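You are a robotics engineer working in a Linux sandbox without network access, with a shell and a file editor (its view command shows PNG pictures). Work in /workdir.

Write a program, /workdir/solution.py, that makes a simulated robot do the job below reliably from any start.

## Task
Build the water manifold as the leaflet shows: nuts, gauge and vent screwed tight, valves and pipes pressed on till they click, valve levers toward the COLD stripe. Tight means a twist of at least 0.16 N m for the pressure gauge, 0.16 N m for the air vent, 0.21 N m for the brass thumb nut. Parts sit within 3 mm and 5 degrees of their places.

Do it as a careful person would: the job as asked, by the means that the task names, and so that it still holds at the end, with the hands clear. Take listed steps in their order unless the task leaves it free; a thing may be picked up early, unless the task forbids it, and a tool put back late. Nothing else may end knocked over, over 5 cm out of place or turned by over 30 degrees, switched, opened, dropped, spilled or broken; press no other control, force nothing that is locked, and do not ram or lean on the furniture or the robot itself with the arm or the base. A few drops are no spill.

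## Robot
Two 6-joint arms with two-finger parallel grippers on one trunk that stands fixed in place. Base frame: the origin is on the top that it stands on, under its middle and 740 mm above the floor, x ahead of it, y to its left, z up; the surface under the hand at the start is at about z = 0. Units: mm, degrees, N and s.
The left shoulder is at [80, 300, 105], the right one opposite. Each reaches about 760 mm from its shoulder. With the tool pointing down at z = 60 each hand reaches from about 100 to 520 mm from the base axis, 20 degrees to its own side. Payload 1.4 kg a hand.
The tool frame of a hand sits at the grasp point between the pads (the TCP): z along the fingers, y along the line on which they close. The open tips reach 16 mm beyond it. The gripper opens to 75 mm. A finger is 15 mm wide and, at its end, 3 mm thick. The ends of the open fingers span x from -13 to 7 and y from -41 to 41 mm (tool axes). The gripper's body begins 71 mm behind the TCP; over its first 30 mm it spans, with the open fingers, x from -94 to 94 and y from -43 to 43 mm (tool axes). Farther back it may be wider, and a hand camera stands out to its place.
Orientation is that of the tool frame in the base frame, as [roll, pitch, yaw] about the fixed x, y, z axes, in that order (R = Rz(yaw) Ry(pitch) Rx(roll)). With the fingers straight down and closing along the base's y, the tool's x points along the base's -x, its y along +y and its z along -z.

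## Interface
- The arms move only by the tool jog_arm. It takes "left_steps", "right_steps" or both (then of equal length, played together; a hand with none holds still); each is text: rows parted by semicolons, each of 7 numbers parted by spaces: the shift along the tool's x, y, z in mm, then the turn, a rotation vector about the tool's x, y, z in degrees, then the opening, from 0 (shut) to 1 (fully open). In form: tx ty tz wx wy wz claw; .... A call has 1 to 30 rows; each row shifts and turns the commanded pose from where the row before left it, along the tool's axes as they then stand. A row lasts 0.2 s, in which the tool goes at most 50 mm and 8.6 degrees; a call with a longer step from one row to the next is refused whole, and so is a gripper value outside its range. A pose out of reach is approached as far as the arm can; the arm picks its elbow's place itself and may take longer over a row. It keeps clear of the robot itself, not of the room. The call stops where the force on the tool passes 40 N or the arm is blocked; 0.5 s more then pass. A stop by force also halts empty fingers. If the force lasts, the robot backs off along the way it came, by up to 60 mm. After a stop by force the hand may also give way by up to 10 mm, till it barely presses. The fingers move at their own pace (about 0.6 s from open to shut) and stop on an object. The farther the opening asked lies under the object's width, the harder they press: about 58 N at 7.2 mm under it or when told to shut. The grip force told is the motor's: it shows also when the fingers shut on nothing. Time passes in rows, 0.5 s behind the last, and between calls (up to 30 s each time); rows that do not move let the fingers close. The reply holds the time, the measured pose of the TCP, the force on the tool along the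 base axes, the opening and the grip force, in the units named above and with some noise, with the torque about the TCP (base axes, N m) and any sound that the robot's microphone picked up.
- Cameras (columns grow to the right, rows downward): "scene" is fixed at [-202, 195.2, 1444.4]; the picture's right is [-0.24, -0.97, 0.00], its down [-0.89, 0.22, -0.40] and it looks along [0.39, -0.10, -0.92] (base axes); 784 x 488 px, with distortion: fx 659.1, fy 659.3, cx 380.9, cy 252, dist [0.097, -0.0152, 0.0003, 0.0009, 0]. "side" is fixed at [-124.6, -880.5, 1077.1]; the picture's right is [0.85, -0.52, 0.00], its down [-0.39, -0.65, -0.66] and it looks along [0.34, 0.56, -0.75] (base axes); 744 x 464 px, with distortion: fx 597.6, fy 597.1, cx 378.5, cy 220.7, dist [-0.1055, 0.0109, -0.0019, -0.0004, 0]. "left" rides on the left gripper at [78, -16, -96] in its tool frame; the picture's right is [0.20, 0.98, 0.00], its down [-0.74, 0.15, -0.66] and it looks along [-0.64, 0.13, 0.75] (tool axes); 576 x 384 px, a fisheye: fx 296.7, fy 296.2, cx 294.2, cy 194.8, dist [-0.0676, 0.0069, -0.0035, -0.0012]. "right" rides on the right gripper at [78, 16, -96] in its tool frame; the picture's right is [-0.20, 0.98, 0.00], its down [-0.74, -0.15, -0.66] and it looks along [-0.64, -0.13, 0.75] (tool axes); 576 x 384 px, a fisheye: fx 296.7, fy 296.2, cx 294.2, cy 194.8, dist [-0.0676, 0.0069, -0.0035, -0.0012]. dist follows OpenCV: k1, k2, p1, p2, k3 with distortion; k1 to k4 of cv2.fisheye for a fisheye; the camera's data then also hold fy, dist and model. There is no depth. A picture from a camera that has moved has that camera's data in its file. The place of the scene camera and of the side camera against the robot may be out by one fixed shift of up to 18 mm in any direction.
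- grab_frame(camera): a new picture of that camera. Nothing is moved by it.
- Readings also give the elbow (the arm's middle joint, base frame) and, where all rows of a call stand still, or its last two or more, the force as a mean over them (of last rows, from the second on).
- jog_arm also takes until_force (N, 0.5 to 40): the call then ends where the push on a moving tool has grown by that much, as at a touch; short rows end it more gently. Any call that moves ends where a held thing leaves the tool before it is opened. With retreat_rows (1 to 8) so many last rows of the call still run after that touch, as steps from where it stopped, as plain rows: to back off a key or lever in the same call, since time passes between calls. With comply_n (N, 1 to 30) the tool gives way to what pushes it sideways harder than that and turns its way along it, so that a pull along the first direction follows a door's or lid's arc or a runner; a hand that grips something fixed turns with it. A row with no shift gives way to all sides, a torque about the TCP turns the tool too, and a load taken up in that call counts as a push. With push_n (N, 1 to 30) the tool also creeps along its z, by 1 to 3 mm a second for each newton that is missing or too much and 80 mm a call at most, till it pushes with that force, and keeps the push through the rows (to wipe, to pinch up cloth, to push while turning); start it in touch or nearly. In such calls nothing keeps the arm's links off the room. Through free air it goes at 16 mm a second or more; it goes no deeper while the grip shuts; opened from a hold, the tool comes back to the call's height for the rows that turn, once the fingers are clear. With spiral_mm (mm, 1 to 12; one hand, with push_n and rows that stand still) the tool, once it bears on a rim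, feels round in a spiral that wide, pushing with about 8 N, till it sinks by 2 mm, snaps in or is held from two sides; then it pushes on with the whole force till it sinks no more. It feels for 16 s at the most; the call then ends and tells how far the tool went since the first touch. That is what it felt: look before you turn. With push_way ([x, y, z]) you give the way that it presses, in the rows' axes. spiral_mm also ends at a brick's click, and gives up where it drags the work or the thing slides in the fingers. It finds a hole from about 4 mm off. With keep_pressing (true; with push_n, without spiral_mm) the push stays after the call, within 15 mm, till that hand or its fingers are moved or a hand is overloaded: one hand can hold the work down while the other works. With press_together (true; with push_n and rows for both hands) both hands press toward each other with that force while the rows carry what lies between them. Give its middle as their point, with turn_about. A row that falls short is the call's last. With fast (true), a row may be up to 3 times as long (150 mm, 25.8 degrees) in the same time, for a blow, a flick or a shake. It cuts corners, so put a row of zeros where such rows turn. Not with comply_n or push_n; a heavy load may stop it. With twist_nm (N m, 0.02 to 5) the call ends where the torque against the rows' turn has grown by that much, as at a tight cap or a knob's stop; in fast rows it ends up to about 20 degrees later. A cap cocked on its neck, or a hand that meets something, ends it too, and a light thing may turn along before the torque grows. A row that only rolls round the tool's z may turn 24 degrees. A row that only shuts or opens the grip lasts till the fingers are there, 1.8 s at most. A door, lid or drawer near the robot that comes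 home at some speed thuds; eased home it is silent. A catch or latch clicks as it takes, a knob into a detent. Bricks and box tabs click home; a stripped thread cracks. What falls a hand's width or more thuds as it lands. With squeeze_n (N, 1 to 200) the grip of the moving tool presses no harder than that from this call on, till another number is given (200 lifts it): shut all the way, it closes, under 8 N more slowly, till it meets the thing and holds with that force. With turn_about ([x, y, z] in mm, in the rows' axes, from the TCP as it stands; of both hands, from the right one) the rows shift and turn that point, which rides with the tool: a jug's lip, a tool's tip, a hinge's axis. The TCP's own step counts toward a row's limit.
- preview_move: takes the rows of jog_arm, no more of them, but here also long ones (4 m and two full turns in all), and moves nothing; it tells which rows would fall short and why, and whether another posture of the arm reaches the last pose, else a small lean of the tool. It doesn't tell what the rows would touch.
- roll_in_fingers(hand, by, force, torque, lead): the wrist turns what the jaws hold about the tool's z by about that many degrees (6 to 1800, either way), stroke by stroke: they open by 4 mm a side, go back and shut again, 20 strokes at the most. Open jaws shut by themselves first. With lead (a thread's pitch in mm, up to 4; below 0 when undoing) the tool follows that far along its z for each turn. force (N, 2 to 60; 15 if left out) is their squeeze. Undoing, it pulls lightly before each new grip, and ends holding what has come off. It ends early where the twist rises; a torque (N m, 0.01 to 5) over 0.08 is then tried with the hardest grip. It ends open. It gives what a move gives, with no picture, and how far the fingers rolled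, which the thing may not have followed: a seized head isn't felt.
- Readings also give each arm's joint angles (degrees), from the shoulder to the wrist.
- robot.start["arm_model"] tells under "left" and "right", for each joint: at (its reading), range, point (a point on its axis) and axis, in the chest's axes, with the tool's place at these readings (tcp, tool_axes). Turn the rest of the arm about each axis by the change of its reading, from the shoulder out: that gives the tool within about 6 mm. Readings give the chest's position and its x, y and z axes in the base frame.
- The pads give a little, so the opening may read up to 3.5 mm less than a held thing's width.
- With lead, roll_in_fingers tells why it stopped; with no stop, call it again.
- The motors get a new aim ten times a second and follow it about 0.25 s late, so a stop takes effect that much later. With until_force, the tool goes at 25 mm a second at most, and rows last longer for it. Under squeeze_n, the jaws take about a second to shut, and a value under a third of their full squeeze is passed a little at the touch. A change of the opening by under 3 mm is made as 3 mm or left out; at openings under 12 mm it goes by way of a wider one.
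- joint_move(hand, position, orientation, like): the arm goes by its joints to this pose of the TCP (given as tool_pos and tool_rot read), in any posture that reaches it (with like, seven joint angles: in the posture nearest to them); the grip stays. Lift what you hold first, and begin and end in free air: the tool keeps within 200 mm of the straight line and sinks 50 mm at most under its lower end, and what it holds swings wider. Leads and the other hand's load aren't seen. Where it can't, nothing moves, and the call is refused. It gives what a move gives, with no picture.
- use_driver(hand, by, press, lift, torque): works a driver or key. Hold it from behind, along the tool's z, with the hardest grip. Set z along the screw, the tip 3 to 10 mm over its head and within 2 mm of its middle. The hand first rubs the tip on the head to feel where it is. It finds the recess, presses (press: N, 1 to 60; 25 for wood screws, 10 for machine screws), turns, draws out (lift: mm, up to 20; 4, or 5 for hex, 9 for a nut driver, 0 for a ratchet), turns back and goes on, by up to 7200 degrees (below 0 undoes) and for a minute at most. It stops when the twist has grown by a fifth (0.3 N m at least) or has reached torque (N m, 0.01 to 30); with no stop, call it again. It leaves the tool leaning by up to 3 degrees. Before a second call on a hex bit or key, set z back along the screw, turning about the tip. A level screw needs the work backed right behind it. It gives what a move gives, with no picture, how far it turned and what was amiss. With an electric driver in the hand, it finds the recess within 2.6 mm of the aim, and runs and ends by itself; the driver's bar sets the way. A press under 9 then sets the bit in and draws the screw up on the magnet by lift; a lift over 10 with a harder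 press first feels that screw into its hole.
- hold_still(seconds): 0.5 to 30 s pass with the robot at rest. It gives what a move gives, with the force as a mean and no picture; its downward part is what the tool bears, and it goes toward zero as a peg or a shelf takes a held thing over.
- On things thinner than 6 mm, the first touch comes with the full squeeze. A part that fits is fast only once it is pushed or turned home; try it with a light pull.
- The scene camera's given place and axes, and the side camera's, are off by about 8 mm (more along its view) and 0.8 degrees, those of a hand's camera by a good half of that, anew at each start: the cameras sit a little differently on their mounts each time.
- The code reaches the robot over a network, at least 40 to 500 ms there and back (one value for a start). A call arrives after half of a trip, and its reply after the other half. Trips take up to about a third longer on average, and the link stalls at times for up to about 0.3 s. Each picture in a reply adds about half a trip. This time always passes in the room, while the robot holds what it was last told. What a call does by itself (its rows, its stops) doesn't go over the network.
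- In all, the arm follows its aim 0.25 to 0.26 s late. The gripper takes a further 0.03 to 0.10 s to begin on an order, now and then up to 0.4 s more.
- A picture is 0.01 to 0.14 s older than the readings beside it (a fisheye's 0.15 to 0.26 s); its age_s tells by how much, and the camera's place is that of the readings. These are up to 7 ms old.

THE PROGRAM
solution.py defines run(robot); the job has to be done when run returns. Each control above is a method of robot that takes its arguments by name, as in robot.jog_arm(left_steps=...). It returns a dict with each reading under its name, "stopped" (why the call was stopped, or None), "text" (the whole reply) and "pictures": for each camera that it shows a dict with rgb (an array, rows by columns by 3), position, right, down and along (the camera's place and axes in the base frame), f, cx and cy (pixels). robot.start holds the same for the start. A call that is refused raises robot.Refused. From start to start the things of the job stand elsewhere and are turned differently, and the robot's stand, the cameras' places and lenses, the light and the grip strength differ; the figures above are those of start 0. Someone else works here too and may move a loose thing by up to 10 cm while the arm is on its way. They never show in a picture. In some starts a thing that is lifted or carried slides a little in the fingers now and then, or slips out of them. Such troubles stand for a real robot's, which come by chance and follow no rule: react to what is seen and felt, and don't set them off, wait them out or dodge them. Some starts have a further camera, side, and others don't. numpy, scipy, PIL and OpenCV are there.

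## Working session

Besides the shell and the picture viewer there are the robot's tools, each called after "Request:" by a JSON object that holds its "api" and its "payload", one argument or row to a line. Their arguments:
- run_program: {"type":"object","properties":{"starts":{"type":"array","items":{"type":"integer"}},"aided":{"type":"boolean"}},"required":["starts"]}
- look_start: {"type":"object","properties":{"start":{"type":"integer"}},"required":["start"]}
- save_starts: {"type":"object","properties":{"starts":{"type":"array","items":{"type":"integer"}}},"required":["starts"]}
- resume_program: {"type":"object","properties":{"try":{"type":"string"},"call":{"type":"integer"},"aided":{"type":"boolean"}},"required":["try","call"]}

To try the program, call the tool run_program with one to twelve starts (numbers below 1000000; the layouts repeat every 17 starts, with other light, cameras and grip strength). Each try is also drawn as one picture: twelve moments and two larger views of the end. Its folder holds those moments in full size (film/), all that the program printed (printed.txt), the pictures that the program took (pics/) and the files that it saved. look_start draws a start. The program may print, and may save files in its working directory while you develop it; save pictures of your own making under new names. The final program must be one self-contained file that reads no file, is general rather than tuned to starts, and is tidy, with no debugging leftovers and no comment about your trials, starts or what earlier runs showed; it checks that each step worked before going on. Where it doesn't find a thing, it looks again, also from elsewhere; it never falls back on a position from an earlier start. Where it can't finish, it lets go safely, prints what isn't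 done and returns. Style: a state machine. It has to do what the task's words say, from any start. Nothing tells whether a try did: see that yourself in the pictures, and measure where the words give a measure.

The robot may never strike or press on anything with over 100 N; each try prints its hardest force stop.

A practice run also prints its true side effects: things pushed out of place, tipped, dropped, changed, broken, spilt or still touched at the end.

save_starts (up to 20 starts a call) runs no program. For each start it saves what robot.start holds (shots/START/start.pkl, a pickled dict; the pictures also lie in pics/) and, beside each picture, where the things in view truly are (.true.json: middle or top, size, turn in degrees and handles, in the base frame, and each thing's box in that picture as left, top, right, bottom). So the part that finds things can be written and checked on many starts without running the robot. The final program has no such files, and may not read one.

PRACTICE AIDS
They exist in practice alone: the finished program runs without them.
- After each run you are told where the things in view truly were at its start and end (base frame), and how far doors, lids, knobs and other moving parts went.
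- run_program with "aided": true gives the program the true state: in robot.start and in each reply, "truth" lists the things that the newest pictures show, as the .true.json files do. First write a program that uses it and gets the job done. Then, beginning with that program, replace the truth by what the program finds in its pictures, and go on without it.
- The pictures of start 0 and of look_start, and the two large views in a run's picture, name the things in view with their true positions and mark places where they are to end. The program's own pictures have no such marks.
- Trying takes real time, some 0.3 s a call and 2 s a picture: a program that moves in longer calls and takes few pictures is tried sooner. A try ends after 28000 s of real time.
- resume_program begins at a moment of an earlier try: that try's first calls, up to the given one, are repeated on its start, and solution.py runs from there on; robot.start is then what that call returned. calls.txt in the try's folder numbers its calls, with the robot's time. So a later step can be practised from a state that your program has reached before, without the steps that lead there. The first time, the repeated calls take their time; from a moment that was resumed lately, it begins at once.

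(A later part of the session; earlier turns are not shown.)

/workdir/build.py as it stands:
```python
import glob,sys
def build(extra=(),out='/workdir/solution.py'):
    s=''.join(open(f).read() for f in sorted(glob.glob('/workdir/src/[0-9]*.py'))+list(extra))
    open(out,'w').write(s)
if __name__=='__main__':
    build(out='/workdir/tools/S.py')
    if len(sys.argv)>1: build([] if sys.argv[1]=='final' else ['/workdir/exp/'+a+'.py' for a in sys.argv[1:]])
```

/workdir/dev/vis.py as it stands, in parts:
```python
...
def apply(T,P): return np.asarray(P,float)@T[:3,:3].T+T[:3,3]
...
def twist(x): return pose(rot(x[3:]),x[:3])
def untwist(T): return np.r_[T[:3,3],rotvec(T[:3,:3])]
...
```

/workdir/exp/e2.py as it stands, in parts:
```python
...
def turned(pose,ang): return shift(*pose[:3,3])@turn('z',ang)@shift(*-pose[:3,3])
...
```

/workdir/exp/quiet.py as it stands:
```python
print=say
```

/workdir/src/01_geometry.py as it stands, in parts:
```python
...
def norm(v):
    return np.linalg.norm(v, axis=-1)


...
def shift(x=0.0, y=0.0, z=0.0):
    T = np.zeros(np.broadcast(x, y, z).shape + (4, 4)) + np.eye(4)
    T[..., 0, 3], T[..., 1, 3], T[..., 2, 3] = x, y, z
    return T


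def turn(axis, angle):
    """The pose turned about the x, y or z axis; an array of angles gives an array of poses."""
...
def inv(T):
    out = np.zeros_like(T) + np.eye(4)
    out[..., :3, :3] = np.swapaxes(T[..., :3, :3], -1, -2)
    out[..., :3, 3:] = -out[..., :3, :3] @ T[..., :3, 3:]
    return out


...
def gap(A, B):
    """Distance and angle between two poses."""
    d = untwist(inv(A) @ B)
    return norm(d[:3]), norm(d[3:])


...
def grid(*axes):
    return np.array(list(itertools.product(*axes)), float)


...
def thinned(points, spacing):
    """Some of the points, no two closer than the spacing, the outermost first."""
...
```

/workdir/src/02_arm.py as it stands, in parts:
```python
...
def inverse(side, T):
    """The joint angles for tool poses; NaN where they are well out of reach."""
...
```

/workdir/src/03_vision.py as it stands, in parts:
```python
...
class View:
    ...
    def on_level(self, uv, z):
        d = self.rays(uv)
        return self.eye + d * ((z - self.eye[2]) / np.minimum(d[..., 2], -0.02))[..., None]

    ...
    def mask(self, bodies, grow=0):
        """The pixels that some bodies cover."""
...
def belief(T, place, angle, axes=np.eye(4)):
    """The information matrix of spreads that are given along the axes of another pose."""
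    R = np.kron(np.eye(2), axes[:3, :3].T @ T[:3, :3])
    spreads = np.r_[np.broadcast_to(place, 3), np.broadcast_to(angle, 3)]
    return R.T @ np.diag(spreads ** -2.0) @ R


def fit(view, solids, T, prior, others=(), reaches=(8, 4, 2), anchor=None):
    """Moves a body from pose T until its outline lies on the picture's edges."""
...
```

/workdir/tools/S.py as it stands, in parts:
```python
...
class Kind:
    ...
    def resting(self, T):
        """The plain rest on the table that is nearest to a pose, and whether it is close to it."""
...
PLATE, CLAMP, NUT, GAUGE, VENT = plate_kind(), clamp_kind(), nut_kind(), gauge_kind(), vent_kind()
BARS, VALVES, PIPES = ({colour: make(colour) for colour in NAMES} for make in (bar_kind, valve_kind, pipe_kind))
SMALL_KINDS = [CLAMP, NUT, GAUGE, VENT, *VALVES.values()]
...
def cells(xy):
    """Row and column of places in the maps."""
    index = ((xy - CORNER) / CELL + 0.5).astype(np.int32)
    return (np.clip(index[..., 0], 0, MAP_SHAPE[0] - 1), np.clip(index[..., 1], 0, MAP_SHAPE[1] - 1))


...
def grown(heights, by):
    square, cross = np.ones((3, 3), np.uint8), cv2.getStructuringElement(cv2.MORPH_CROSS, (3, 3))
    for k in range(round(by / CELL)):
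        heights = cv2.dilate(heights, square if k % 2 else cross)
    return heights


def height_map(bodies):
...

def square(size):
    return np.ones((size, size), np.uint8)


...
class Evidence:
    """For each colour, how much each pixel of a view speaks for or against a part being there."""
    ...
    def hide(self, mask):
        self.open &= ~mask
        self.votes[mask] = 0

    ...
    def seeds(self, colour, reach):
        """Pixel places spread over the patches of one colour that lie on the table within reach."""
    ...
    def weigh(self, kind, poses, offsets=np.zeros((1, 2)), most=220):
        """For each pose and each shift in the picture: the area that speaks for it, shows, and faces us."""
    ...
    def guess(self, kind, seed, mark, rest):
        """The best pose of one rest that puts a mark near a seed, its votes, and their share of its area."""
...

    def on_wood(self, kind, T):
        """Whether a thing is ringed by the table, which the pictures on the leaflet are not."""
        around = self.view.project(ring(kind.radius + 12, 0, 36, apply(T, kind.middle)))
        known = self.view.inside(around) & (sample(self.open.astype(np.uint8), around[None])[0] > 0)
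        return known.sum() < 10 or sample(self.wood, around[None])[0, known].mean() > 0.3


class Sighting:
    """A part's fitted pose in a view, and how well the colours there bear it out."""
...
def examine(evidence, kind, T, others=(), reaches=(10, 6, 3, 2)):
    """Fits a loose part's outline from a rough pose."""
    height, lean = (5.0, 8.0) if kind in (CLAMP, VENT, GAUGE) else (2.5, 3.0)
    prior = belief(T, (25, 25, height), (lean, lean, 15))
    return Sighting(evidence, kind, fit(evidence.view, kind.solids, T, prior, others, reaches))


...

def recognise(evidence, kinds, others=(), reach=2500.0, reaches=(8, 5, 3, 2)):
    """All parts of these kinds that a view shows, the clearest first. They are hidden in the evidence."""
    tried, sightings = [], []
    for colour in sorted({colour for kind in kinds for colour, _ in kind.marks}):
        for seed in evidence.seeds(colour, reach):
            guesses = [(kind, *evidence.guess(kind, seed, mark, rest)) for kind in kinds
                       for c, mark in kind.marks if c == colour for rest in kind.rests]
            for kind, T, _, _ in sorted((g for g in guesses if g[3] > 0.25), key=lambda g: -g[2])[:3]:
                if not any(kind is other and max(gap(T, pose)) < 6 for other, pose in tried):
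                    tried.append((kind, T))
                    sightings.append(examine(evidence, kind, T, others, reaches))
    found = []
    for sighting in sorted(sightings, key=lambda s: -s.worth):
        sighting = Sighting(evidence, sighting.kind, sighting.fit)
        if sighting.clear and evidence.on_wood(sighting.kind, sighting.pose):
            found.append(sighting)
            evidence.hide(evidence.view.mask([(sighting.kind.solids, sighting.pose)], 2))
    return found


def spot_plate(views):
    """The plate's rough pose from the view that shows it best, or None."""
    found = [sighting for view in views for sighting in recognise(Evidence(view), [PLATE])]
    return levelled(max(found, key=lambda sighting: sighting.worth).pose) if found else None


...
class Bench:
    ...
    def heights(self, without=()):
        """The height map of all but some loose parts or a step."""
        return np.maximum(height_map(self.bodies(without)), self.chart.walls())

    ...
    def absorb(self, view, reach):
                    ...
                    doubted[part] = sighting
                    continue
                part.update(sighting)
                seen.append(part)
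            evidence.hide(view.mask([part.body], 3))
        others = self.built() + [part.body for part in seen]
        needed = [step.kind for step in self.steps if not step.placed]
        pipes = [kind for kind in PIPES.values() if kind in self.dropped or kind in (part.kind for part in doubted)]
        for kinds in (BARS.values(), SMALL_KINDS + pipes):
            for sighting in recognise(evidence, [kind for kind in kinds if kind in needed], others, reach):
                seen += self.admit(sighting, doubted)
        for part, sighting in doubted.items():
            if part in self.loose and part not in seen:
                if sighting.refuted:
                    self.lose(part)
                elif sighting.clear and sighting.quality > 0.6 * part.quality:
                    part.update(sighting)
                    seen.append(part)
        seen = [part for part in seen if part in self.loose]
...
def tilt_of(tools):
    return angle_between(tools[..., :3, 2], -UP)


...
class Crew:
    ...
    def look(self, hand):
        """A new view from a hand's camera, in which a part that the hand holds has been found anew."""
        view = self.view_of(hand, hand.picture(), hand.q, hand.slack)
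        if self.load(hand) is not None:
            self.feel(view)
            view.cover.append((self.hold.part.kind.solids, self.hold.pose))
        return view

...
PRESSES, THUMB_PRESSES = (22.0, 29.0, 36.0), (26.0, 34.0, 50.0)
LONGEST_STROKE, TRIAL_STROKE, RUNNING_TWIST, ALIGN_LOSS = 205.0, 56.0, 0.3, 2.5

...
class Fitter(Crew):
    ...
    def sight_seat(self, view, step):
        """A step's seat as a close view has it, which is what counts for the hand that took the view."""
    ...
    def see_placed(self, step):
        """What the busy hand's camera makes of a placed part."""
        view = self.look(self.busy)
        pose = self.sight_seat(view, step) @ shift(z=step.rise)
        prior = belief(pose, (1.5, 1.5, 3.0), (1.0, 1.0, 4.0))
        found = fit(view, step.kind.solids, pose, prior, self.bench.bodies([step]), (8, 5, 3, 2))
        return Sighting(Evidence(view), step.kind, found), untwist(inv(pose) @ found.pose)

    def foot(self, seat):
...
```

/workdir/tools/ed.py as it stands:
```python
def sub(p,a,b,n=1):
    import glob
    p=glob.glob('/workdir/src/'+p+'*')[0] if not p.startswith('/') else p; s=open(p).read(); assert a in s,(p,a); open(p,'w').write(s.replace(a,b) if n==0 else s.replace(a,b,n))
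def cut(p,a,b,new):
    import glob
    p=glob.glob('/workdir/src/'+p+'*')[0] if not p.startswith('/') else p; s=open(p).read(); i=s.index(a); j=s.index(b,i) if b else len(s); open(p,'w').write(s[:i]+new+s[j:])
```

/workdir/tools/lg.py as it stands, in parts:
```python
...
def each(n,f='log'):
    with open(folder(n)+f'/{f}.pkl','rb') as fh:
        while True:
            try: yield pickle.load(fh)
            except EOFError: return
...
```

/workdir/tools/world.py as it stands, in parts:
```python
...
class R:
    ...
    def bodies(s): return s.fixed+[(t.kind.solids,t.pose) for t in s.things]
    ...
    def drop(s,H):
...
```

```bash
cd /workdir/tools && cat > t88.py <<'E'
from lg import *
for run,t0,t1 in (('019_start212',526,530),('019_start218',1533,1538),('019_start213',1214,1221),('019_start209',1343,1347)):
    print(run)
    for e in each(run,'trace'):
        if t0<=e['t']<=t1:
            qa=inverse(1 if e['hand']=='left' else -1,e['aim'])
            print(f"{e['t']:.1f}",e['by'][-2:],'q',e['q'].round(0).tolist(),'aim',qa.round(0).tolist(),'tool',e['tool'][:3,3].round(0).tolist(),'F',e['r']['wrist_force'],'M',e['r']['moment'],' | '.join(e['text'])[:260])
E
python t88.py; sed -n 1,125p ../src/02_arm.py | grep -n -A42 '^class Arm'; grep -n -A40 'def admits' ../src/05_terrain.py | head -70
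```

```text
019_start212
528.8 ['go', 'follow'] q [-38.0, -26.0, 132.0, 78.0, 90.0, 54.0] aim [-61.0, -28.0, 134.0, 79.0, 91.0, 43.0] tool [165.0, 357.0, 94.0] F [-0.2, 1.2, 0.4] M [0.01, -0.01, -0.05] stops so far: 1 | stopped in row 11 (left hand): the arm was blocked (arm near the robot's body); the commanded pose is now the measured one
019_start218
1537.0 ['go', 'follow'] q [-54.0, -20.0, 133.0, 76.0, 91.0, 39.0] aim [-55.0, -19.0, 137.0, 71.0, 91.0, 40.0] tool [145.0, -374.0, 83.0] F [-1.0, 0.7, -1.5] M [-0.03, 0.0, -0.03] stops so far: 1 | stopped in row 28 (right hand): the arm was blocked (arm near the robot's body); the commanded pose is now the measured one
019_start213
1214.5 ['go', 'follow'] q [20.0, 13.0, 109.0, 68.0, 96.0, -40.0] aim [20.0, 13.0, 110.0, 68.0, 97.0, -40.0] tool [301.0, -256.0, 55.0] F [0.3, 1.0, 1.0] M [0.03, 0.01, -0.06] 
1216.7 ['set_down', 'settle'] q [22.0, 13.0, 111.0, 65.0, 102.0, -36.0] aim [23.0, 17.0, 113.0, 65.0, 100.0, -37.0] tool [310.0, -260.0, 52.0] F [-2.0, -1.6, 16.1] M [0.94, -1.39, 0.16] 
1218.9 ['set_down', 'settle'] q [22.0, 13.0, 111.0, 64.0, 102.0, -37.0] aim [23.0, 18.0, 114.0, 66.0, 98.0, -37.0] tool [312.0, -259.0, 49.0] F [-1.6, -1.2, 20.4] M [1.22, -1.8, 0.13] 
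1219.8 ['settle', 'anchor'] q [22.0, 13.0, 111.0, 63.0, 103.0, -36.0] aim [22.0, 13.0, 111.0, 64.0, 102.0, -37.0] tool [315.0, -260.0, 51.0] F [-0.8, 0.0, 3.4] M [0.37, -0.58, 0.11] 
1221.0 ['_run_code', 'recover'] q [22.0, 13.0, 111.0, 64.0, 103.0, -36.0] aim [22.0, 13.0, 111.0, 64.0, 102.0, -37.0] tool [315.0, -260.0, 51.0] F [-1.6, -0.2, 2.9] M [0.22, -0.5, 0.09] 
019_start209
1343.7 ['take', 'glide'] q [79.0, 60.0, 39.0, 37.0, 125.0, 38.0] aim [79.0, 61.0, 37.0, 38.0, 125.0, 39.0] tool [275.0, -287.0, 46.0] F [-0.7, 6.0, -2.0] M [-0.02, -0.03, -0.02] 
1345.6 ['go', 'follow'] q [79.0, 60.0, 39.0, 38.0, 125.0, 38.0] aim [79.0, 11.0, 111.0, 51.0, 127.0, -79.0] tool [275.0, -286.0, 53.0] F [1.9, -12.1, 0.4] M [0.11, 0.03, -0.08] left hand out of reach, approached as far as the arm can: row 2 (row 2: the arm would meet the other arm; short by 23.0 mm and 2.0 degrees)
1346.5 ['follow', 'anchor'] q [78.0, 60.0, 39.0, 38.0, 124.0, 38.0] aim [79.0, 60.0, 39.0, 38.0, 125.0, 38.0] tool [274.0, -285.0, 50.0] F [0.8, -7.7, 0.0] M [0.06, -0.03, 0.02] 
84:class Arm:
85-    """An arm as it truly is: its joints' zeros, its stand and its tool's length are a little off."""
86-
87-    USUAL = np.array([-0.15, 0.25, -0.2, 0, -0.2, 0.15, 0, 0.8, 1.8, 0, -0.65, -1.4])
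88-    SPREAD = np.array([0.35, 0.6, 0.45, 2.3, 0.8, 1.8, 1.5, 1.2, 1.5, 0.4, 0.55, 0.7])
89-    FLEX = np.array([0, 0.02, 0.13, 0, 0, 0])
90-    PLAY = np.array([0.13, 0, 0, 0.14, 0.14, 0.14])
91-
92-    def __init__(self, side, errors=USUAL):
93-        self.side, self.tip = side, shift(z=errors[11])
94-        self.zeros = errors[:6] + self.sag(HOME, 0.0)
95-        tilt = turned_about(shoulder(side), np.r_[errors[9:11], 0])
96-        astray = tilt @ forward(side, HOME + self.zeros) @ self.tip - forward(side, HOME)
97-        self.stand = shift(*(errors[6:9] * [1, side, 1] - astray[:3, 3])) @ tilt
98-        self.offsets, self.wariness = errors[:6], 0.0
99-
100-    def sag(self, q, slack):
101-        """How far the links lie from their motors; slack is the first joint's, from -1 to 1."""
102-        torque = gravity_torque(self.side, q)
103-        return self.FLEX * torque + self.PLAY * np.r_[slack, np.tanh(torque[1:] / 0.1)]
104-
105-    def frames(self, q):
106-        """World poses of the links and the tool for many joint readings, good for planning."""
107-        return [self.stand @ F for F in link_frames(self.side, q + self.zeros)]
108-
109-    def solve(self, T):
110-        """Joint readings for many world poses of the tool, good for planning."""
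111-        return inverse(self.side, inv(self.stand) @ T @ inv(self.tip)) - self.zeros
112-
113-    def room(self, q):
114-        """How far the joints are from their nearest limit, or the wrist from meeting the forearm."""
115-        return np.fmin(margin(q), 92.5 - self.offsets[3] - 0.1 * q[..., 1] - q[..., 3])
116-
117-    def reach(self, T):
118-        return self.room(self.solve(T))
119-
120-    def tool(self, q, slack=0.0):
121-        return self.stand @ forward(self.side, q + self.offsets + self.sag(q, slack)) @ self.tip
122-
123-    def exact(self, T, slack=0.0):
124-        q = self.solve(T)
125-        return q + self.zeros - self.offsets - self.sag(q, slack)
89:    def admits(self, q, opening, level, load=None):
90-        """Which of many postures leave room for the arm, its fingers and the points it carries."""
91-        ok = self.arm.room(q) > 1.0
92-        frames = self.arm.frames(q[ok])
93-        elbow, wrist, roll, tool = frames[2], frames[3], frames[5], frames[6] @ self.arm.tip
94-        links = np.concatenate([apply(elbow, [(0, 0, 0), (-60, 0, 80), (-60, 0, 160)]),
95-                                apply(wrist, [(0, 0, 0)]), apply(roll, [(0, 0, 0)])], -2)
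96-        body = apply(tool, BODY_POINTS)
97-        body[..., 2] -= np.minimum(0.06 * body[..., 2], 4)
98-        free = self.clear(links, ROOMY) & self.clear(body, max(level, NEAR))
99-        points = finger_points(opening) if load is None else np.vstack([finger_points(opening), load])
100-        free[free] = self.clear(apply(tool[free], points), level)
101-        folded = free & (norm(tool[:, :3, 3] - shoulder(self.arm.side)) < 420)
102-        near = apply(inv(frames[1][folded]) @ tool[folded], np.vstack([BODY_POINTS, points]))
103-        near[..., 2] -= near[..., 2].clip(0, UPPER_ARM)
104-        berths = np.r_[BODY_BERTHS, np.full(len(points), FINGER_BERTH)] + self.arm.wariness
105-        free[folded] = (norm(near) > berths).all(-1)
106-        ok[ok] = free
107-        return ok
108-
109-
110-def raised(q, by, drawn_in=0.0):
111-    """The posture with the shoulder leaned back, which lifts the hand."""
112-    lifted = q + np.array([0, -by - drawn_in, drawn_in, 0, 0, 0])
113-    return np.clip(lifted, LIMITS[:, 0] + 3, LIMITS[:, 1] - 3) if by or drawn_in else q
114-
115-
116-JOINT_SWEEP = np.array([8.0, 8.0, 7.0, 4.5, 3.5, 3.0])
117-
118-
119-def travel_cost(a, b):
120-    return norm((a - b) * JOINT_SWEEP)
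121-
122-
123-def close_set(waypoints):
124-    return np.vstack([np.linspace(a, b, int(travel_cost(a, b) / 6) + 3)
125-                      for a, b in itertools.pairwise(waypoints)])
126-
127-
128-def ways_up(arm, q):
129-    """Postures above a given one: straight up where the arm can, else leaning out or drawn back."""
```

```bash
cd /workdir && grep -E 'PICK 1[4-9]' runs/019_start213/say.txt | cut -c1-80; grep -o 'rack [A-Za-z]*' runs/019_start213/say.txt | uniq -c; awk -F'[][]' '$2>=1211&&$2<=1240' runs/019_start213/say.txt | cut -c1-120; sed -n 1,88p src/05_terrain.py; ls -laS runs/*/log.pkl | head -14 | awk '{print $5,$9}'
```

```text
[1747] PICK 19:blue pipe ([395.6, -254.5, 48.0], 0.71)
[1797] PICK 18:blue pipe ([389.9, -203.2, 48.0], 0.82)
[1831] PICK 17:blue pipe ([391.3, -147.2, 48.0], 0.82)
[1858] PICK 16:red pipe ([441.9, -257.5, 48.0], 0.81)
[1902] PICK 15:red pipe ([438.2, -203.1, 48.0], 0.8)
[1933] PICK 14:red pipe ([438.4, -147.6, 48.0], 0.8)
      2 rack True
[1211]    #91 took q0.83 [167.3, -187.2, 12.3] width 55.8 F [0.0, -0.2, -2.4]
[1211] CARRY 10:red valve 
[1211]    #92 feel 0.73 [0.7, 0.4, -1.2] [-0.2, 0.5, 0.1]
[1211]    stop at [314.2, -274.0, 12.5]
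[1214]    #93 feel 0.72 [0.0, 0.0, 0.1] [-0.1, -0.6, 0.2]
[1220]    anchor False
[1220]   ## Setback the right hand does not come to rest where it should 
[1220] Setback in state CARRY: the right hand does not come to rest where it should
[1220] RECOVER 10:red valve 
[1221] CARRY 10:red valve 
[1221]    #94 feel 0.69 [0.2, 0.0, -0.2] [-0.3, -0.3, -0.7]
[1221]    stop at [314.2, -214.0, 12.5]
[1224]    #95 feel 0.74 [-0.3, -0.0, 0.2] [0.2, 0.6, 0.5]
[1229]    anchor False
[1229]   ## Setback the right hand does not come to rest where it should 
[1229] Setback in state CARRY: the right hand does not come to rest where it should
[1229] RECOVER 10:red valve 
[1230] CARRY 10:red valve 
[1230]    #96 feel 0.75 [0.0, -0.0, 0.2] [0.2, -0.3, 0.6]
[1230]    stop at [294.2, -214.0, 12.5]
[1233]    #97 feel 0.77 [0.0, 0.0, -0.2] [0.1, 0.5, -0.3]
[1240] PICK 10:red valve ([266.2, -205.5, 11.0], 0.45)
[1240]    route left grip 123  tilt 50 finish 999 onward 24


# ------------------------------------------------------------------- obstacles and free paths

CELL = 2.5
CORNER = np.array([-250.0, -1100.0])
MAP_SHAPE = (440, 840)
TALL = 2000.0
TIGHT, NEAR, WIDE, ROOMY = range(4)
MARGINS = (2.5, 7.5, 15.0, 45.0)
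HEADROOM = (1.5, 1.5, 10.0, 35.0)
PARKED = np.array([0.0, -35.0, 95.0, -15.0, 90.0, 0.0])
BODY_POINTS = np.vstack([
    grid((-96, -74), (-42, -21, 0, 21, 42), (-51,)), grid((-50, -27, -4), (-42, -21, 0, 21, 42), (-62,)),
    grid((-96, -4), (-42, 0, 42), (-80, -102)), ring(32, -125, 8, (-44, 0)), ring(32, -160, 8, (-44, 0)),
    grid((15, 35, 55), (-12, 12), (-94,)), grid((72, 94), (-30, -10, 10, 30), (-91, -122))])
BODY_BERTHS, FINGER_BERTH = np.interp(BODY_POINTS[:, 0], (-70, -4, 15), (72, 65, 48)), 44.0


def cells(xy):
    """Row and column of places in the maps."""
    index = ((xy - CORNER) / CELL + 0.5).astype(np.int32)
    return (np.clip(index[..., 0], 0, MAP_SHAPE[0] - 1), np.clip(index[..., 1], 0, MAP_SHAPE[1] - 1))


def map_places():
    return np.moveaxis(np.indices(MAP_SHAPE), 0, -1) * CELL + CORNER


def grown(heights, by):
    square, cross = np.ones((3, 3), np.uint8), cv2.getStructuringElement(cv2.MORPH_CROSS, (3, 3))
    for k in range(round(by / CELL)):
        heights = cv2.dilate(heights, square if k % 2 else cross)
    return heights


def height_map(bodies):
    pieces = [apply(T, piece) for solids, T in bodies for solid in solids for piece in solid.pieces]
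    heights = np.zeros(MAP_SHAPE, np.float32)
    for P in sorted(pieces, key=lambda P: P[:, 2].max()):
        corners = ((P[:, 1::-1] - CORNER[::-1]) / CELL).round().astype(np.int32)
        cv2.fillConvexPoly(heights, cv2.convexHull(corners), max(float(P[:, 2].max()), 0.0))
    return heights


@functools.cache
def finger_points(opening):
    """Points all over both fingers, close enough together that no part fits between them."""
    points = []
    for s in (-1, 1):
        corners = finger_corners(opening, s)
        for a, b, count in zip(corners, corners[1:], (1, 2, 1, 2, 2)):
            for section in np.linspace(a, b, count, endpoint=False):
                front, edge, back, _ = section
                steps = int(norm(edge - back) / 13) + 2
                points += [front, *np.linspace(edge, back, steps)]
        points += list(np.linspace(*corners[-1, 1:3], 5))
    return np.array(points)


class Terrain:
    """How high everything stands that one arm has to keep clear of.

    Long ways are to stay above the floor, for what has not been seen or has been moved since.
    """

    def __init__(self, heights, arm, floor):
        self.arm, self.maps = arm, []
        heights = heights.copy()
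        self.add_column(heights, shoulder(-arm.side), 76)
        self.add_column(heights, MAST, 58)
        self.links = grown(heights, MARGINS[ROOMY])
        self.add_column(self.links, MAST, 66 + MARGINS[ROOMY])
        self.add_column(heights, shoulder(arm.side), 55, 110.0)
        for before, now in itertools.pairwise((0,) + MARGINS[:ROOMY]):
            heights = grown(heights, now - before)
            self.maps.append(heights)
        self.maps[WIDE:] = np.maximum(heights, floor), np.maximum(self.links, floor)

    @staticmethod
    def add_column(heights, place, radius, top=TALL):
        row, column = cells(np.asarray(place, float)[:2])
        cv2.circle(heights, (int(column), int(row)), round(radius / CELL), top, -1)

    def clear(self, points, level):
        floor = self.maps[level][cells(points[..., :2])] + HEADROOM[level]
        return (points[..., 2] >= floor).all(-1)

40677792 runs/012_start0/log.pkl
40339911 runs/017_start105/log.pkl
38014927 runs/011_start0/log.pkl
37346324 runs/012_start13/log.pkl
36053560 runs/017_start122/log.pkl
35176772 runs/017_start116/log.pkl
33344480 runs/011_start13/log.pkl
31766650 runs/017_start109/log.pkl
31726412 runs/018_start101/log.pkl
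31348401 runs/011_start1/log.pkl
25342667 runs/012_start1/log.pkl
23822256 runs/008_start15/log.pkl
22006241 runs/012_start5/log.pkl
21821685 runs/008_start0/log.pkl
```

```bash
cd /workdir/tools && cat > t88.py <<'E'
from lg import *
for e in each('019_start213','trace'):
    if 1214<=e['t']<=1238 and e['hand']=='right':
        T=e['tool']; F=np.array(e['r']['wrist_force']); M=np.array(e['r']['moment'])*1000
        r=np.cross(F,M)/max(F@F,1e-9); 
        s=f"{e['t']:.1f} {e['by'][-1]} tool {T[:3,3].round(0)} tilt {tilt_of(T):.0f} F {F}"
        if norm(F)>10:
            p=T[:3,3]+r; p=p+F/F[2]*(88-p[2]); s+=f" contact {p.round(0)} in tool {apply(inv(T),p).round(0)}"
        s+=' pipes in tool '+str([apply(inv(T),np.array([391.,y,88])).round(0).tolist() for y in (-147,-203,-255)])
        print(s)
E
python t88.py
```

```text
1214.5 follow tool [ 301. -256.   55.] tilt 10 F [0.3 1.  1. ] pipes in tool [[-131.0, -26.0, -56.0], [-82.0, -53.0, -48.0], [-38.0, -78.0, -40.0]]
1216.7 settle tool [ 310. -260.   52.] tilt 14 F [-2.  -1.6 16.1] contact [ 391. -204.   88.] in tool [-80. -46. -49.] pipes in tool [[-128.0, -18.0, -63.0], [-81.0, -45.0, -49.0], [-38.0, -71.0, -37.0]]
1218.9 settle tool [ 312. -259.   49.] tilt 14 F [-1.6 -1.2 20.4] contact [ 397. -201.   88.] in tool [-84. -49. -52.] pipes in tool [[-125.0, -17.0, -64.0], [-79.0, -45.0, -51.0], [-35.0, -70.0, -39.0]]
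1219.8 anchor tool [ 315. -260.   51.] tilt 14 F [-0.8  0.   3.4] pipes in tool [[-125.0, -14.0, -62.0], [-79.0, -42.0, -48.0], [-36.0, -68.0, -35.0]]
1221.0 recover tool [ 315. -260.   51.] tilt 14 F [-1.6 -0.2  2.9] pipes in tool [[-126.0, -14.0, -62.0], [-79.0, -42.0, -48.0], [-36.0, -68.0, -35.0]]
1224.1 follow tool [ 301. -196.   57.] tilt 11 F [-2.  -3.2 -2.2] pipes in tool [[-79.0, -54.0, -47.0], [-32.0, -82.0, -37.0], [13.0, -108.0, -28.0]]
1226.3 settle tool [ 307. -198.   53.] tilt 13 F [-1.1  0.3 14. ] contact [ 398. -140.   88.] in tool [-87. -52. -50.] pipes in tool [[-78.0, -50.0, -48.0], [-31.0, -78.0, -35.0], [12.0, -104.0, -23.0]]
1228.5 settle tool [ 308. -199.   51.] tilt 14 F [-2.5 -0.1 20.5] contact [ 398. -142.   88.] in tool [-86. -53. -50.] pipes in tool [[-79.0, -50.0, -49.0], [-32.0, -78.0, -36.0], [12.0, -104.0, -24.0]]
1229.3 anchor tool [ 310. -200.   53.] tilt 14 F [-2.6 -0.6  2.5] pipes in tool [[-79.0, -48.0, -47.0], [-32.0, -76.0, -34.0], [11.0, -102.0, -21.0]]
1230.5 recover tool [ 310. -200.   53.] tilt 14 F [-1.4  0.7  2.5] pipes in tool [[-79.0, -48.0, -47.0], [-32.0, -76.0, -33.0], [11.0, -102.0, -21.0]]
1233.4 follow tool [ 280. -195.   53.] tilt 11 F [ 2.1  0.9 -0.8] pipes in tool [[-87.0, -73.0, -54.0], [-38.0, -100.0, -44.0], [6.0, -126.0, -36.0]]
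1235.6 settle tool [ 271. -199.   29.] tilt 15 F [ 0.2 -0.7  0.2] pipes in tool [[-86.0, -78.0, -84.0], [-39.0, -106.0, -72.0], [4.0, -132.0, -60.0]]
1236.8 glide tool [ 270. -200.   25.] tilt 15 F [1.  0.2 3.9] pipes in tool [[-86.0, -79.0, -88.0], [-39.0, -106.0, -76.0], [5.0, -132.0, -64.0]]
1237.8 relax tool [ 270. -199.   25.] tilt 15 F [ 0.7  0.  -0.2] pipes in tool [[-86.0, -79.0, -88.0], [-39.0, -107.0, -76.0], [5.0, -132.0, -64.0]]
```

```bash
cd /workdir/tools && cat ed.py; grep -n -A8 'def on_level' ../src/03_vision.py; grep -n -A9 -E '^def (turn|shift|gap|belief|thinned|apply)\(' ../src/0[13]*.py | cut -d- -f3- | cut -c1-130 | grep -v '^$' | head -60; python -c "
from S import *
print([(k.name,len(k.hull)) for k in SMALL_KINDS+list(PIPES.values())])"
```

```text
def sub(p,a,b,n=1):
    import glob
    p=glob.glob('/workdir/src/'+p+'*')[0] if not p.startswith('/') else p; s=open(p).read(); assert a in s,(p,a); open(p,'w').write(s.replace(a,b) if n==0 else s.replace(a,b,n))
def cut(p,a,b,new):
    import glob
    p=glob.glob('/workdir/src/'+p+'*')[0] if not p.startswith('/') else p; s=open(p).read(); i=s.index(a); j=s.index(b,i) if b else len(s); open(p,'w').write(s[:i]+new+s[j:])
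103:    def on_level(self, uv, z):
104-        d = self.rays(uv)
105-        return self.eye + d * ((z - self.eye[2]) / np.minimum(d[..., 2], -0.02))[..., None]
106-
107-    def inside(self, uv, pad=3):
108-        height, width = self.rgb.shape[:2]
109-        ok = ((uv > pad) & (uv < np.array([width, height]) - 1 - pad)).all(-1)
110-        return ok & (norm(uv - self.centre) < 281 - pad) if self.fisheye else ok
111-
../src/01_geometry.py:39:def shift(x=0.0, y=0.0, z=0.0):
    T = np.zeros(np.broadcast(x, y, z).shape + (4, 4)) + np.eye(4)
    T[..., 0, 3], T[..., 1, 3], T[..., 2, 3] = x, y, z
    return T
../src/01_geometry.py:45:def turn(axis, angle):
    """The pose turned about the x, y or z axis; an array of angles gives an array of poses."""
    i, j = {"x": (1, 2), "y": (2, 0), "z": (0, 1)}[axis]
    a = np.radians(angle)
    T = np.zeros(np.shape(a) + (4, 4)) + np.eye(4)
    T[..., i, i] = T[..., j, j] = np.cos(a)
    T[..., j, i] = np.sin(a)
    T[..., i, j] = -T[..., j, i]
    return T
../src/01_geometry.py:74:def apply(T, points):
    """Points carried by a pose, or an array of points carried by each of many poses."""
    moved = np.asarray(points, float) @ np.swapaxes(T[..., :3, :3], -1, -2)
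    return moved + (T[:3, 3] if T.ndim == 2 else T[..., None, :3, 3])
../src/01_geometry.py:80:def gap(A, B):
    """Distance and angle between two poses."""
    d = untwist(inv(A) @ B)
    return norm(d[:3]), norm(d[3:])
def angle_between(a, b):
    return np.degrees(np.arccos(np.clip((unit(a) * unit(b)).sum(-1), -1.0, 1.0)))
../src/01_geometry.py:118:def thinned(points, spacing):
    """Some of the points, no two closer than the spacing, the outermost first."""
    points = points[np.argsort(-norm(points - points.mean(0)))]
    kept = []
    while len(points):
        kept.append(points[0])
        points = points[norm(points - points[0]) > spacing]
    return np.array(kept)
../src/03_vision.py:322:def belief(T, place, angle, axes=np.eye(4)):
    """The information matrix of spreads that are given along the axes of another pose."""
    R = np.kron(np.eye(2), axes[:3, :3].T @ T[:3, :3])
    spreads = np.r_[np.broadcast_to(place, 3), np.broadcast_to(angle, 3)]
    return R.T @ np.diag(spreads ** -2.0) @ R
def fit(view, solids, T, prior, others=(), reaches=(8, 4, 2), anchor=None):
    """Moves a body from pose T until its outline lies on the picture's edges."""
    anchor = T if anchor is None else anchor
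[('clamp', 63), ('nut', 17), ('gauge', 49), ('vent', 44), ('red valve', 48), ('blue valve', 48), ('red pipe', 37), ('blue pipe', 37)]
```

```bash
cd /workdir/tools && cat > /tmp/e1.py <<'E'
from ed import *
sub('07','''def square(size):''','''SPIRAL = np.arange(1500) + 0.5
TUMBLES = turn("z", 222.49 * SPIRAL) @ turn("y", np.degrees(np.arccos(1 - SPIRAL / 750))) @ turn("z", 149.12 * SPIRAL)
NUDGES = np.array([twist([0, 0, 0, *nudge]) for nudge in grid(*[(-7, 0, 7)] * 3)])


def square(size):''')
sub('07','''    def on_wood(self, kind, T):''','''    def tumbled(self, kind, seed, mark, heights):
        """The likeliest poses with a mark near a seed of a part that has fallen on or against other things."""
        places = self.view.on_level(seed, np.arange(5.0, 90, 6))
        stride = 5.0 * self.view.focal[0] / norm(places[3] - self.view.eye)
        turns, hull = TUMBLES, thinned(kind.hull, 13) - mark
        for steps in ((-1.2, 0, 1.2), (-1.8, -1.2, -0.6, 0, 0.6, 1.2, 1.8)):
            points, offsets = apply(turns, hull)[:, None] + places[:, None], grid(steps, steps) * stride
            lowest = places[((points[..., 2] - heights[cells(points[..., :2])]).min(-1) > -4).argmax(1)]
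            poses = shift(*lowest.T) @ turns @ shift(*np.negative(mark))
            votes = self.weigh(kind, poses, offsets, 110)[0]
            order = np.argsort(-votes.max(1))
            turns = (NUDGES[:, None] @ turns[order[:12]]).reshape(-1, 4, 4)
        found = []
        for k in order[:80]:
            T = shift(*(self.view.on_level(seed + offsets[votes[k].argmax()], lowest[k, 2]) - lowest[k])) @ poses[k]
            if len(found) < 4 and all(norm((T - other @ kind.likenesses)[:, :3, :3]).max(1).min() > 0.3
                                      for other in found):
                found.append(T)
        return found

    def on_wood(self, kind, T):''')
sub('07','''    height, lean = (5.0, 8.0) if kind in (CLAMP, VENT, GAUGE) else (2.5, 3.0)
''','''    height, lean = (5.0, 8.0) if kind in (CLAMP, VENT, GAUGE) or not kind.resting(T)[1] else (2.5, 3.0)
''')
cut('07','def recognise(','def spot_plate','''def recognise(evidence, kinds, others=(), reach=2500.0, fallen=(), heights=None):
    """All parts of these kinds that a view shows, the clearest first. They are hidden in the evidence.

    Parts of the fallen kinds may lie anyhow on these heights, but are rather taken to lie as usual.
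    """
    tried, sightings, view = [], [], evidence.view
    for colour in sorted({colour for kind in kinds for colour, _ in kind.marks}):
        marks = [(kind, mark) for kind in kinds for c, mark in kind.marks if c == colour]
        for seed in evidence.seeds(colour, reach):
            guesses = [(kind, *evidence.guess(kind, seed, mark, rest)) for kind, mark in marks for rest in kind.rests]
            starts = [(*g[:2], 1.0) for g in sorted((g for g in guesses if g[3] > 0.25), key=lambda g: -g[2])[:3]]
            if norm(view.on_level(seed, 15.0) - view.eye) < 420:
                starts += [(kind, T, 0.85) for kind, mark in marks if kind in fallen
                           for T in evidence.tumbled(kind, seed, mark, heights)]
            for kind, T, credit in starts:
                if not any(kind is other and max(gap(T, pose)) < 6 for other, pose in tried):
                    tried.append((kind, T))
                    sightings.append((credit, examine(evidence, kind, T, others, (8, 5, 3, 2))))
    found = []
    for _, sighting in sorted(sightings, key=lambda each: -each[0] * each[1].worth):
        sighting = Sighting(evidence, sighting.kind, sighting.fit)
        if sighting.clear and evidence.on_wood(sighting.kind, sighting.pose):
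            found.append(sighting)
            evidence.hide(view.mask([(sighting.kind.solids, sighting.pose)], 2))
    return found


''')
sub('08','''        for kinds in (BARS.values(), SMALL_KINDS + pipes):
            for sighting in recognise(evidence, [kind for kind in kinds if kind in needed], others, reach):
''','''        odd = [part for part in doubted if part.failures or part.handled and not part.kind.resting(part.pose)[1]]
        fallen = (self.dropped | {part.kind for part in odd}) - set(BARS.values())
        ground = -grown(-height_map(self.bodies(doubted)), 5) if fallen else None
        for kinds in (BARS.values(), SMALL_KINDS + pipes):
            wanted = [kind for kind in kinds if kind in needed]
            for sighting in recognise(evidence, wanted, others, reach, fallen, ground):
''')
sub('11','''        """What the busy hand's camera makes of a placed part."""
        view = self.look(self.busy)
        pose = self.sight_seat(view, step) @ shift(z=step.rise)
        prior = belief(pose, (1.5, 1.5, 3.0), (1.0, 1.0, 4.0))
        found = fit(view, step.kind.solids, pose, prior, self.bench.bodies([step]), (8, 5, 3, 2))
        return Sighting(Evidence(view), step.kind, found), untwist(inv(pose) @ found.pose)
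''','''        """What the busy hand's camera makes of a placed part, and how far off it is. A valve may be turned."""
        view = self.look(self.busy)
        pose, evidence = self.sight_seat(view, step) @ shift(z=step.rise), Evidence(view)
        fits = [fit(view, step.kind.solids, T, belief(T, (1.5, 1.5, 3.0), (1.0, 1.0, 4.0)), self.bench.bodies([step]),
                    (8, 5, 3, 2)) for T in pose @ turn("z", LEVER_YAWS if step.kind in VALVES.values() else [0])]
        sighting = max((Sighting(evidence, step.kind, found) for found in fits), key=lambda each: each.worth)
        return sighting, untwist(inv(pose) @ sighting.pose)
''')
sub('11','''LONGEST_STROKE,''','''LEVER_YAWS = np.arange(-70, 71, 10)
LONGEST_STROKE,''')
E
PYTHONPATH=. python /tmp/e1.py && cd .. && python build.py && awk 'length>120' src/*.py
sed -n 1,60p tools/world.py | cut -c1-210; cat exp/drag.py
```

```text
"offline stand-in for the sim: python world.py START [troubles]"
import pickle,numpy as np,json,sys,importlib.util,os,time,cv2,shutil
N=int(sys.argv[1]); os.environ['START']=str(N); TROUBLE=len(sys.argv)>2 and sys.argv[2]=='t'
D=f'/workdir/off/{N}'; shutil.rmtree(D,ignore_errors=True); os.makedirs(D); shutil.copy(os.environ.get('PROG','/workdir/solution.py'),D+'/solution.py'); os.chdir(D)
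spec=importlib.util.spec_from_file_location('sol',D+'/solution.py'); S=importlib.util.module_from_spec(spec); sys.modules['sol']=S; spec.loader.exec_module(S)
from sol import *
rng=np.random.default_rng(N)
RGB=np.array([[121,97,70],[135,122,106],[30,26,22],[135,44,36],[46,64,118],[125,86,28],[100,47,20],[190,176,158],[70,64,58]],np.float32)
def report(*a): S.say('   WORLD',*a)
class Thing:
    def __init__(s,kind,pose,hole=None): s.kind,s.pose,s.hole,s.step,s.turned,s.snapped,s.torque=kind,pose,hole,None,0.,False,0.; s.snap=rng.uniform(14,30)
    @property
    def rise(s):
        j=s.step.joint
        return 0. if j.way=='lay' else j.travel/(j.degrees/360)*max(s.turns-s.turned/360,0) if j.way=='screw' else 0. if s.snapped else 2.*(s.pose[2,2]>0)
def tpose(t,z=0): return shift(*t['centre'][:2],z)@turn('z',t['yaw'])
LEAF={0:(574,265,574,-164,710,700,570),1:(574,316,574,-116,740,720,620),2:(574,235,574,-185,690,710,560),3:(511,-50,544,-464,350,670,220),4:(580,316,580,-116,750,700,620),5:(562,355,562,-65,760,700,630),6:(548,
class R:
    class Refused(Exception): pass
    def __init__(s,n):
        s.start=pickle.load(open(f'/workdir/shots/{n}/start.pkl','rb')); truth=json.load(open(f'/workdir/shots/{n}/pics/000_scene.true.json'))['things']
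        s.r=dict(s.start); s.t=0; s.things=[]; s.steps=leaflet(); s.seen=set(); s.cpu=time.process_time(); s.fixed=[]; s.calls=0
        for t in truth:
            m=t['name']; c=RED if 'red' in m.split() else BLUE; z=max(t['foot_top_z'][0],0)
            if 'backplate' in m: s.plate=tpose(t)
            elif 'pipe' in m: s.rack=tpose(t)@shift(55,-24); s.things+=[Thing(PIPES[c],s.rack@shift(x,y,8),1) for c,x,y in RACK_HOLES]
            elif 'manifold bar' in m: s.things.append(Thing(BARS[c],tpose(t)@shift(-9.2)))
            elif 'clamp' in m:
                T=turn('y',t['tilt']) if t['tilt']>30 else turn('x',t['tilt']); T=shift(*t['centre'])@turn('z',t['yaw'])@T@shift(z=-6); s.things.append(Thing(CLAMP,T))
                if z>5 and not any('nut' in u['name'] and norm(np.subtract(u['centre'],t['centre']))<45 for u in truth): s.fixed.append(([box((-60,60),(-90,90),(0,z),WOOD)],tpose(t)))
            elif 'nut' in m: s.things.append(Thing(NUT,tpose(t)))
            elif 'gauge' in m: s.things.append(Thing(GAUGE,tpose(t,z)@GAUGE.rests[2*(t['tilt']>90)]))
            elif 'vent' in m: s.things.append(Thing(VENT,shift(*t['centre'])@turn('z',t['yaw']+90)@turn('y',t['tilt'])@shift(z=-27.5)))
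            elif 'valve' in m: s.things.append(Thing(VALVES[c],tpose(t)@shift(-6)@turn('z',90)@VALVES[c].rests[1]))
        pts=np.vstack([apply(t.pose,t.kind.hull) for t in s.things]+[apply(s.plate,PLATE.hull),apply(s.rack,RACK_WOOD[0].points)])
        x0,y0,x1,y1,s.yw,cx,cy=LEAF[n]
        s.fixed+=[([Solid([(x+k*187+d,y,k*300) for k in (0,1) for x,y in ((x0,y0),(x1,y1)) for d in (0,8+(1-k)*180)],7),drum(100,(0,115),BLUE,shift(cx,cy))],np.eye(4)),(RACK_WOOD,s.rack),(PLATE.solids,s.plate)]
        s.H={}
        for h,side in SIDE.items():
            T=shift(*s.r[h+'_tool_pos']); T[:3,:3]=Rotation.from_euler('xyz',s.r[h+'_tool_rot'],degrees=True).as_matrix(); p=s.start['pictures'][h]
            H=s.H[h]=type('H',(),{})(); H.side,H.aim,H.q,H.w,H.squeeze,H.slack,H.held,H.name=side,T,inverse(side,T),75.,58.,0.,None,h; H.qa=H.q
            H.arm=Arm(side,Arm.USUAL+Arm.SPREAD*rng.normal(0,.9,12)); H.mount=inv(T)@given_pose(p); H.true_mount=H.mount@twist(rng.normal(0,1,6)*[2,2,2,.2,.2,.2]); H.cmd=75.
        s.rays={}; s.pics0={k:dict(v) for k,v in s.start['pictures'].items()}
        s.start=dict(s.start,pictures={k:s.grab_frame(k)['pictures'][k] for k in ('scene','left','right')})
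    def bodies(s): return s.fixed+[(t.kind.solids,t.pose) for t in s.things]
    def tool(s,H,q=None): return H.arm.tool(H.q if q is None else q,H.slack)
    def grab_frame(s,camera):
        c0=time.process_time(); p=dict(s.pics0[camera]); H=s.H.get(camera); pose=s.tool(H)@H.true_mount if H else shift(5,-8,6)@given_pose(p)
        if camera not in s.rays:
            v=View(p,np.eye(4),np.array([.2,-.28,4.6])); uv=np.moveaxis(np.indices(p['rgb'].shape[:2])[::-1],0,-1); s.rays[camera]=v,v.rays(uv.astype(float)).astype(np.float32),v.inside(uv,-1)
        v,rays,ins=s.rays[camera]; eye=pose[:3,3]; d=rays@pose[:3,:3].T.astype(np.float32); depth=-eye[2]/np.minimum(d[...,2],-1e-4); P=eye+d*depth[...,None]
        im=RGB[np.where((P[...,0]>800)|(P[...,0]<-120)|(P[...,1]>s.yw)|(P[...,1]<s.yw-1600),8,0)]
        bodies=s.bodies()+[(STAND,np.eye(4))]
        for G in s.H.values():
            bodies.append((gripper_solids(round(G.w)),s.tool(G))); bodies+=arm_bodies(G.side,G.q)[:2 if G is H else 6]
        for solids,T in bodies:
            seen=inv(pose)@T; o=inv(seen)[:3,3]
            for so in solids:
                X=apply(seen,np.vstack(so.pieces)); X=X[X[:,2]>.05*norm(X)]
                if not len(X): continue

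GRIP_RANGE=590.0
TRIED=[]
_choose=Job.choose
def choose(s):
    r=_choose(s)
    if s.crew.floor>KNOWN_FLOOR or r in (State.CHART,State.SURVEY,State.CALIBRATE): return r
    far=[p for p in s.bench.loose if p.kind in SMALL_KINDS and (shoulder_range(p.centre)>590 or p.handled and p not in TRIED)]
    far=[p for p in far if p not in TRIED and p.failures<3]
    if not far or len(TRIED)>=3: return State.FINISH
    s.part=max(far,key=lambda p:(p.handled,shoulder_range(p.centre))); s.step=next(x for x in s.bench.steps if x.kind is s.part.kind); s.drags=0
    return State.INSPECT
Job.choose=choose
def carry(s):
    TRIED.append(s.crew.hold.part); s.crew.look(s.crew.hold.hand); s.crew.let_go(); return State.CHOOSE
Job.carry=carry
@after(Crew,'drag')
def _(s,r,part): say('   dragged',r1(part.centre))
```

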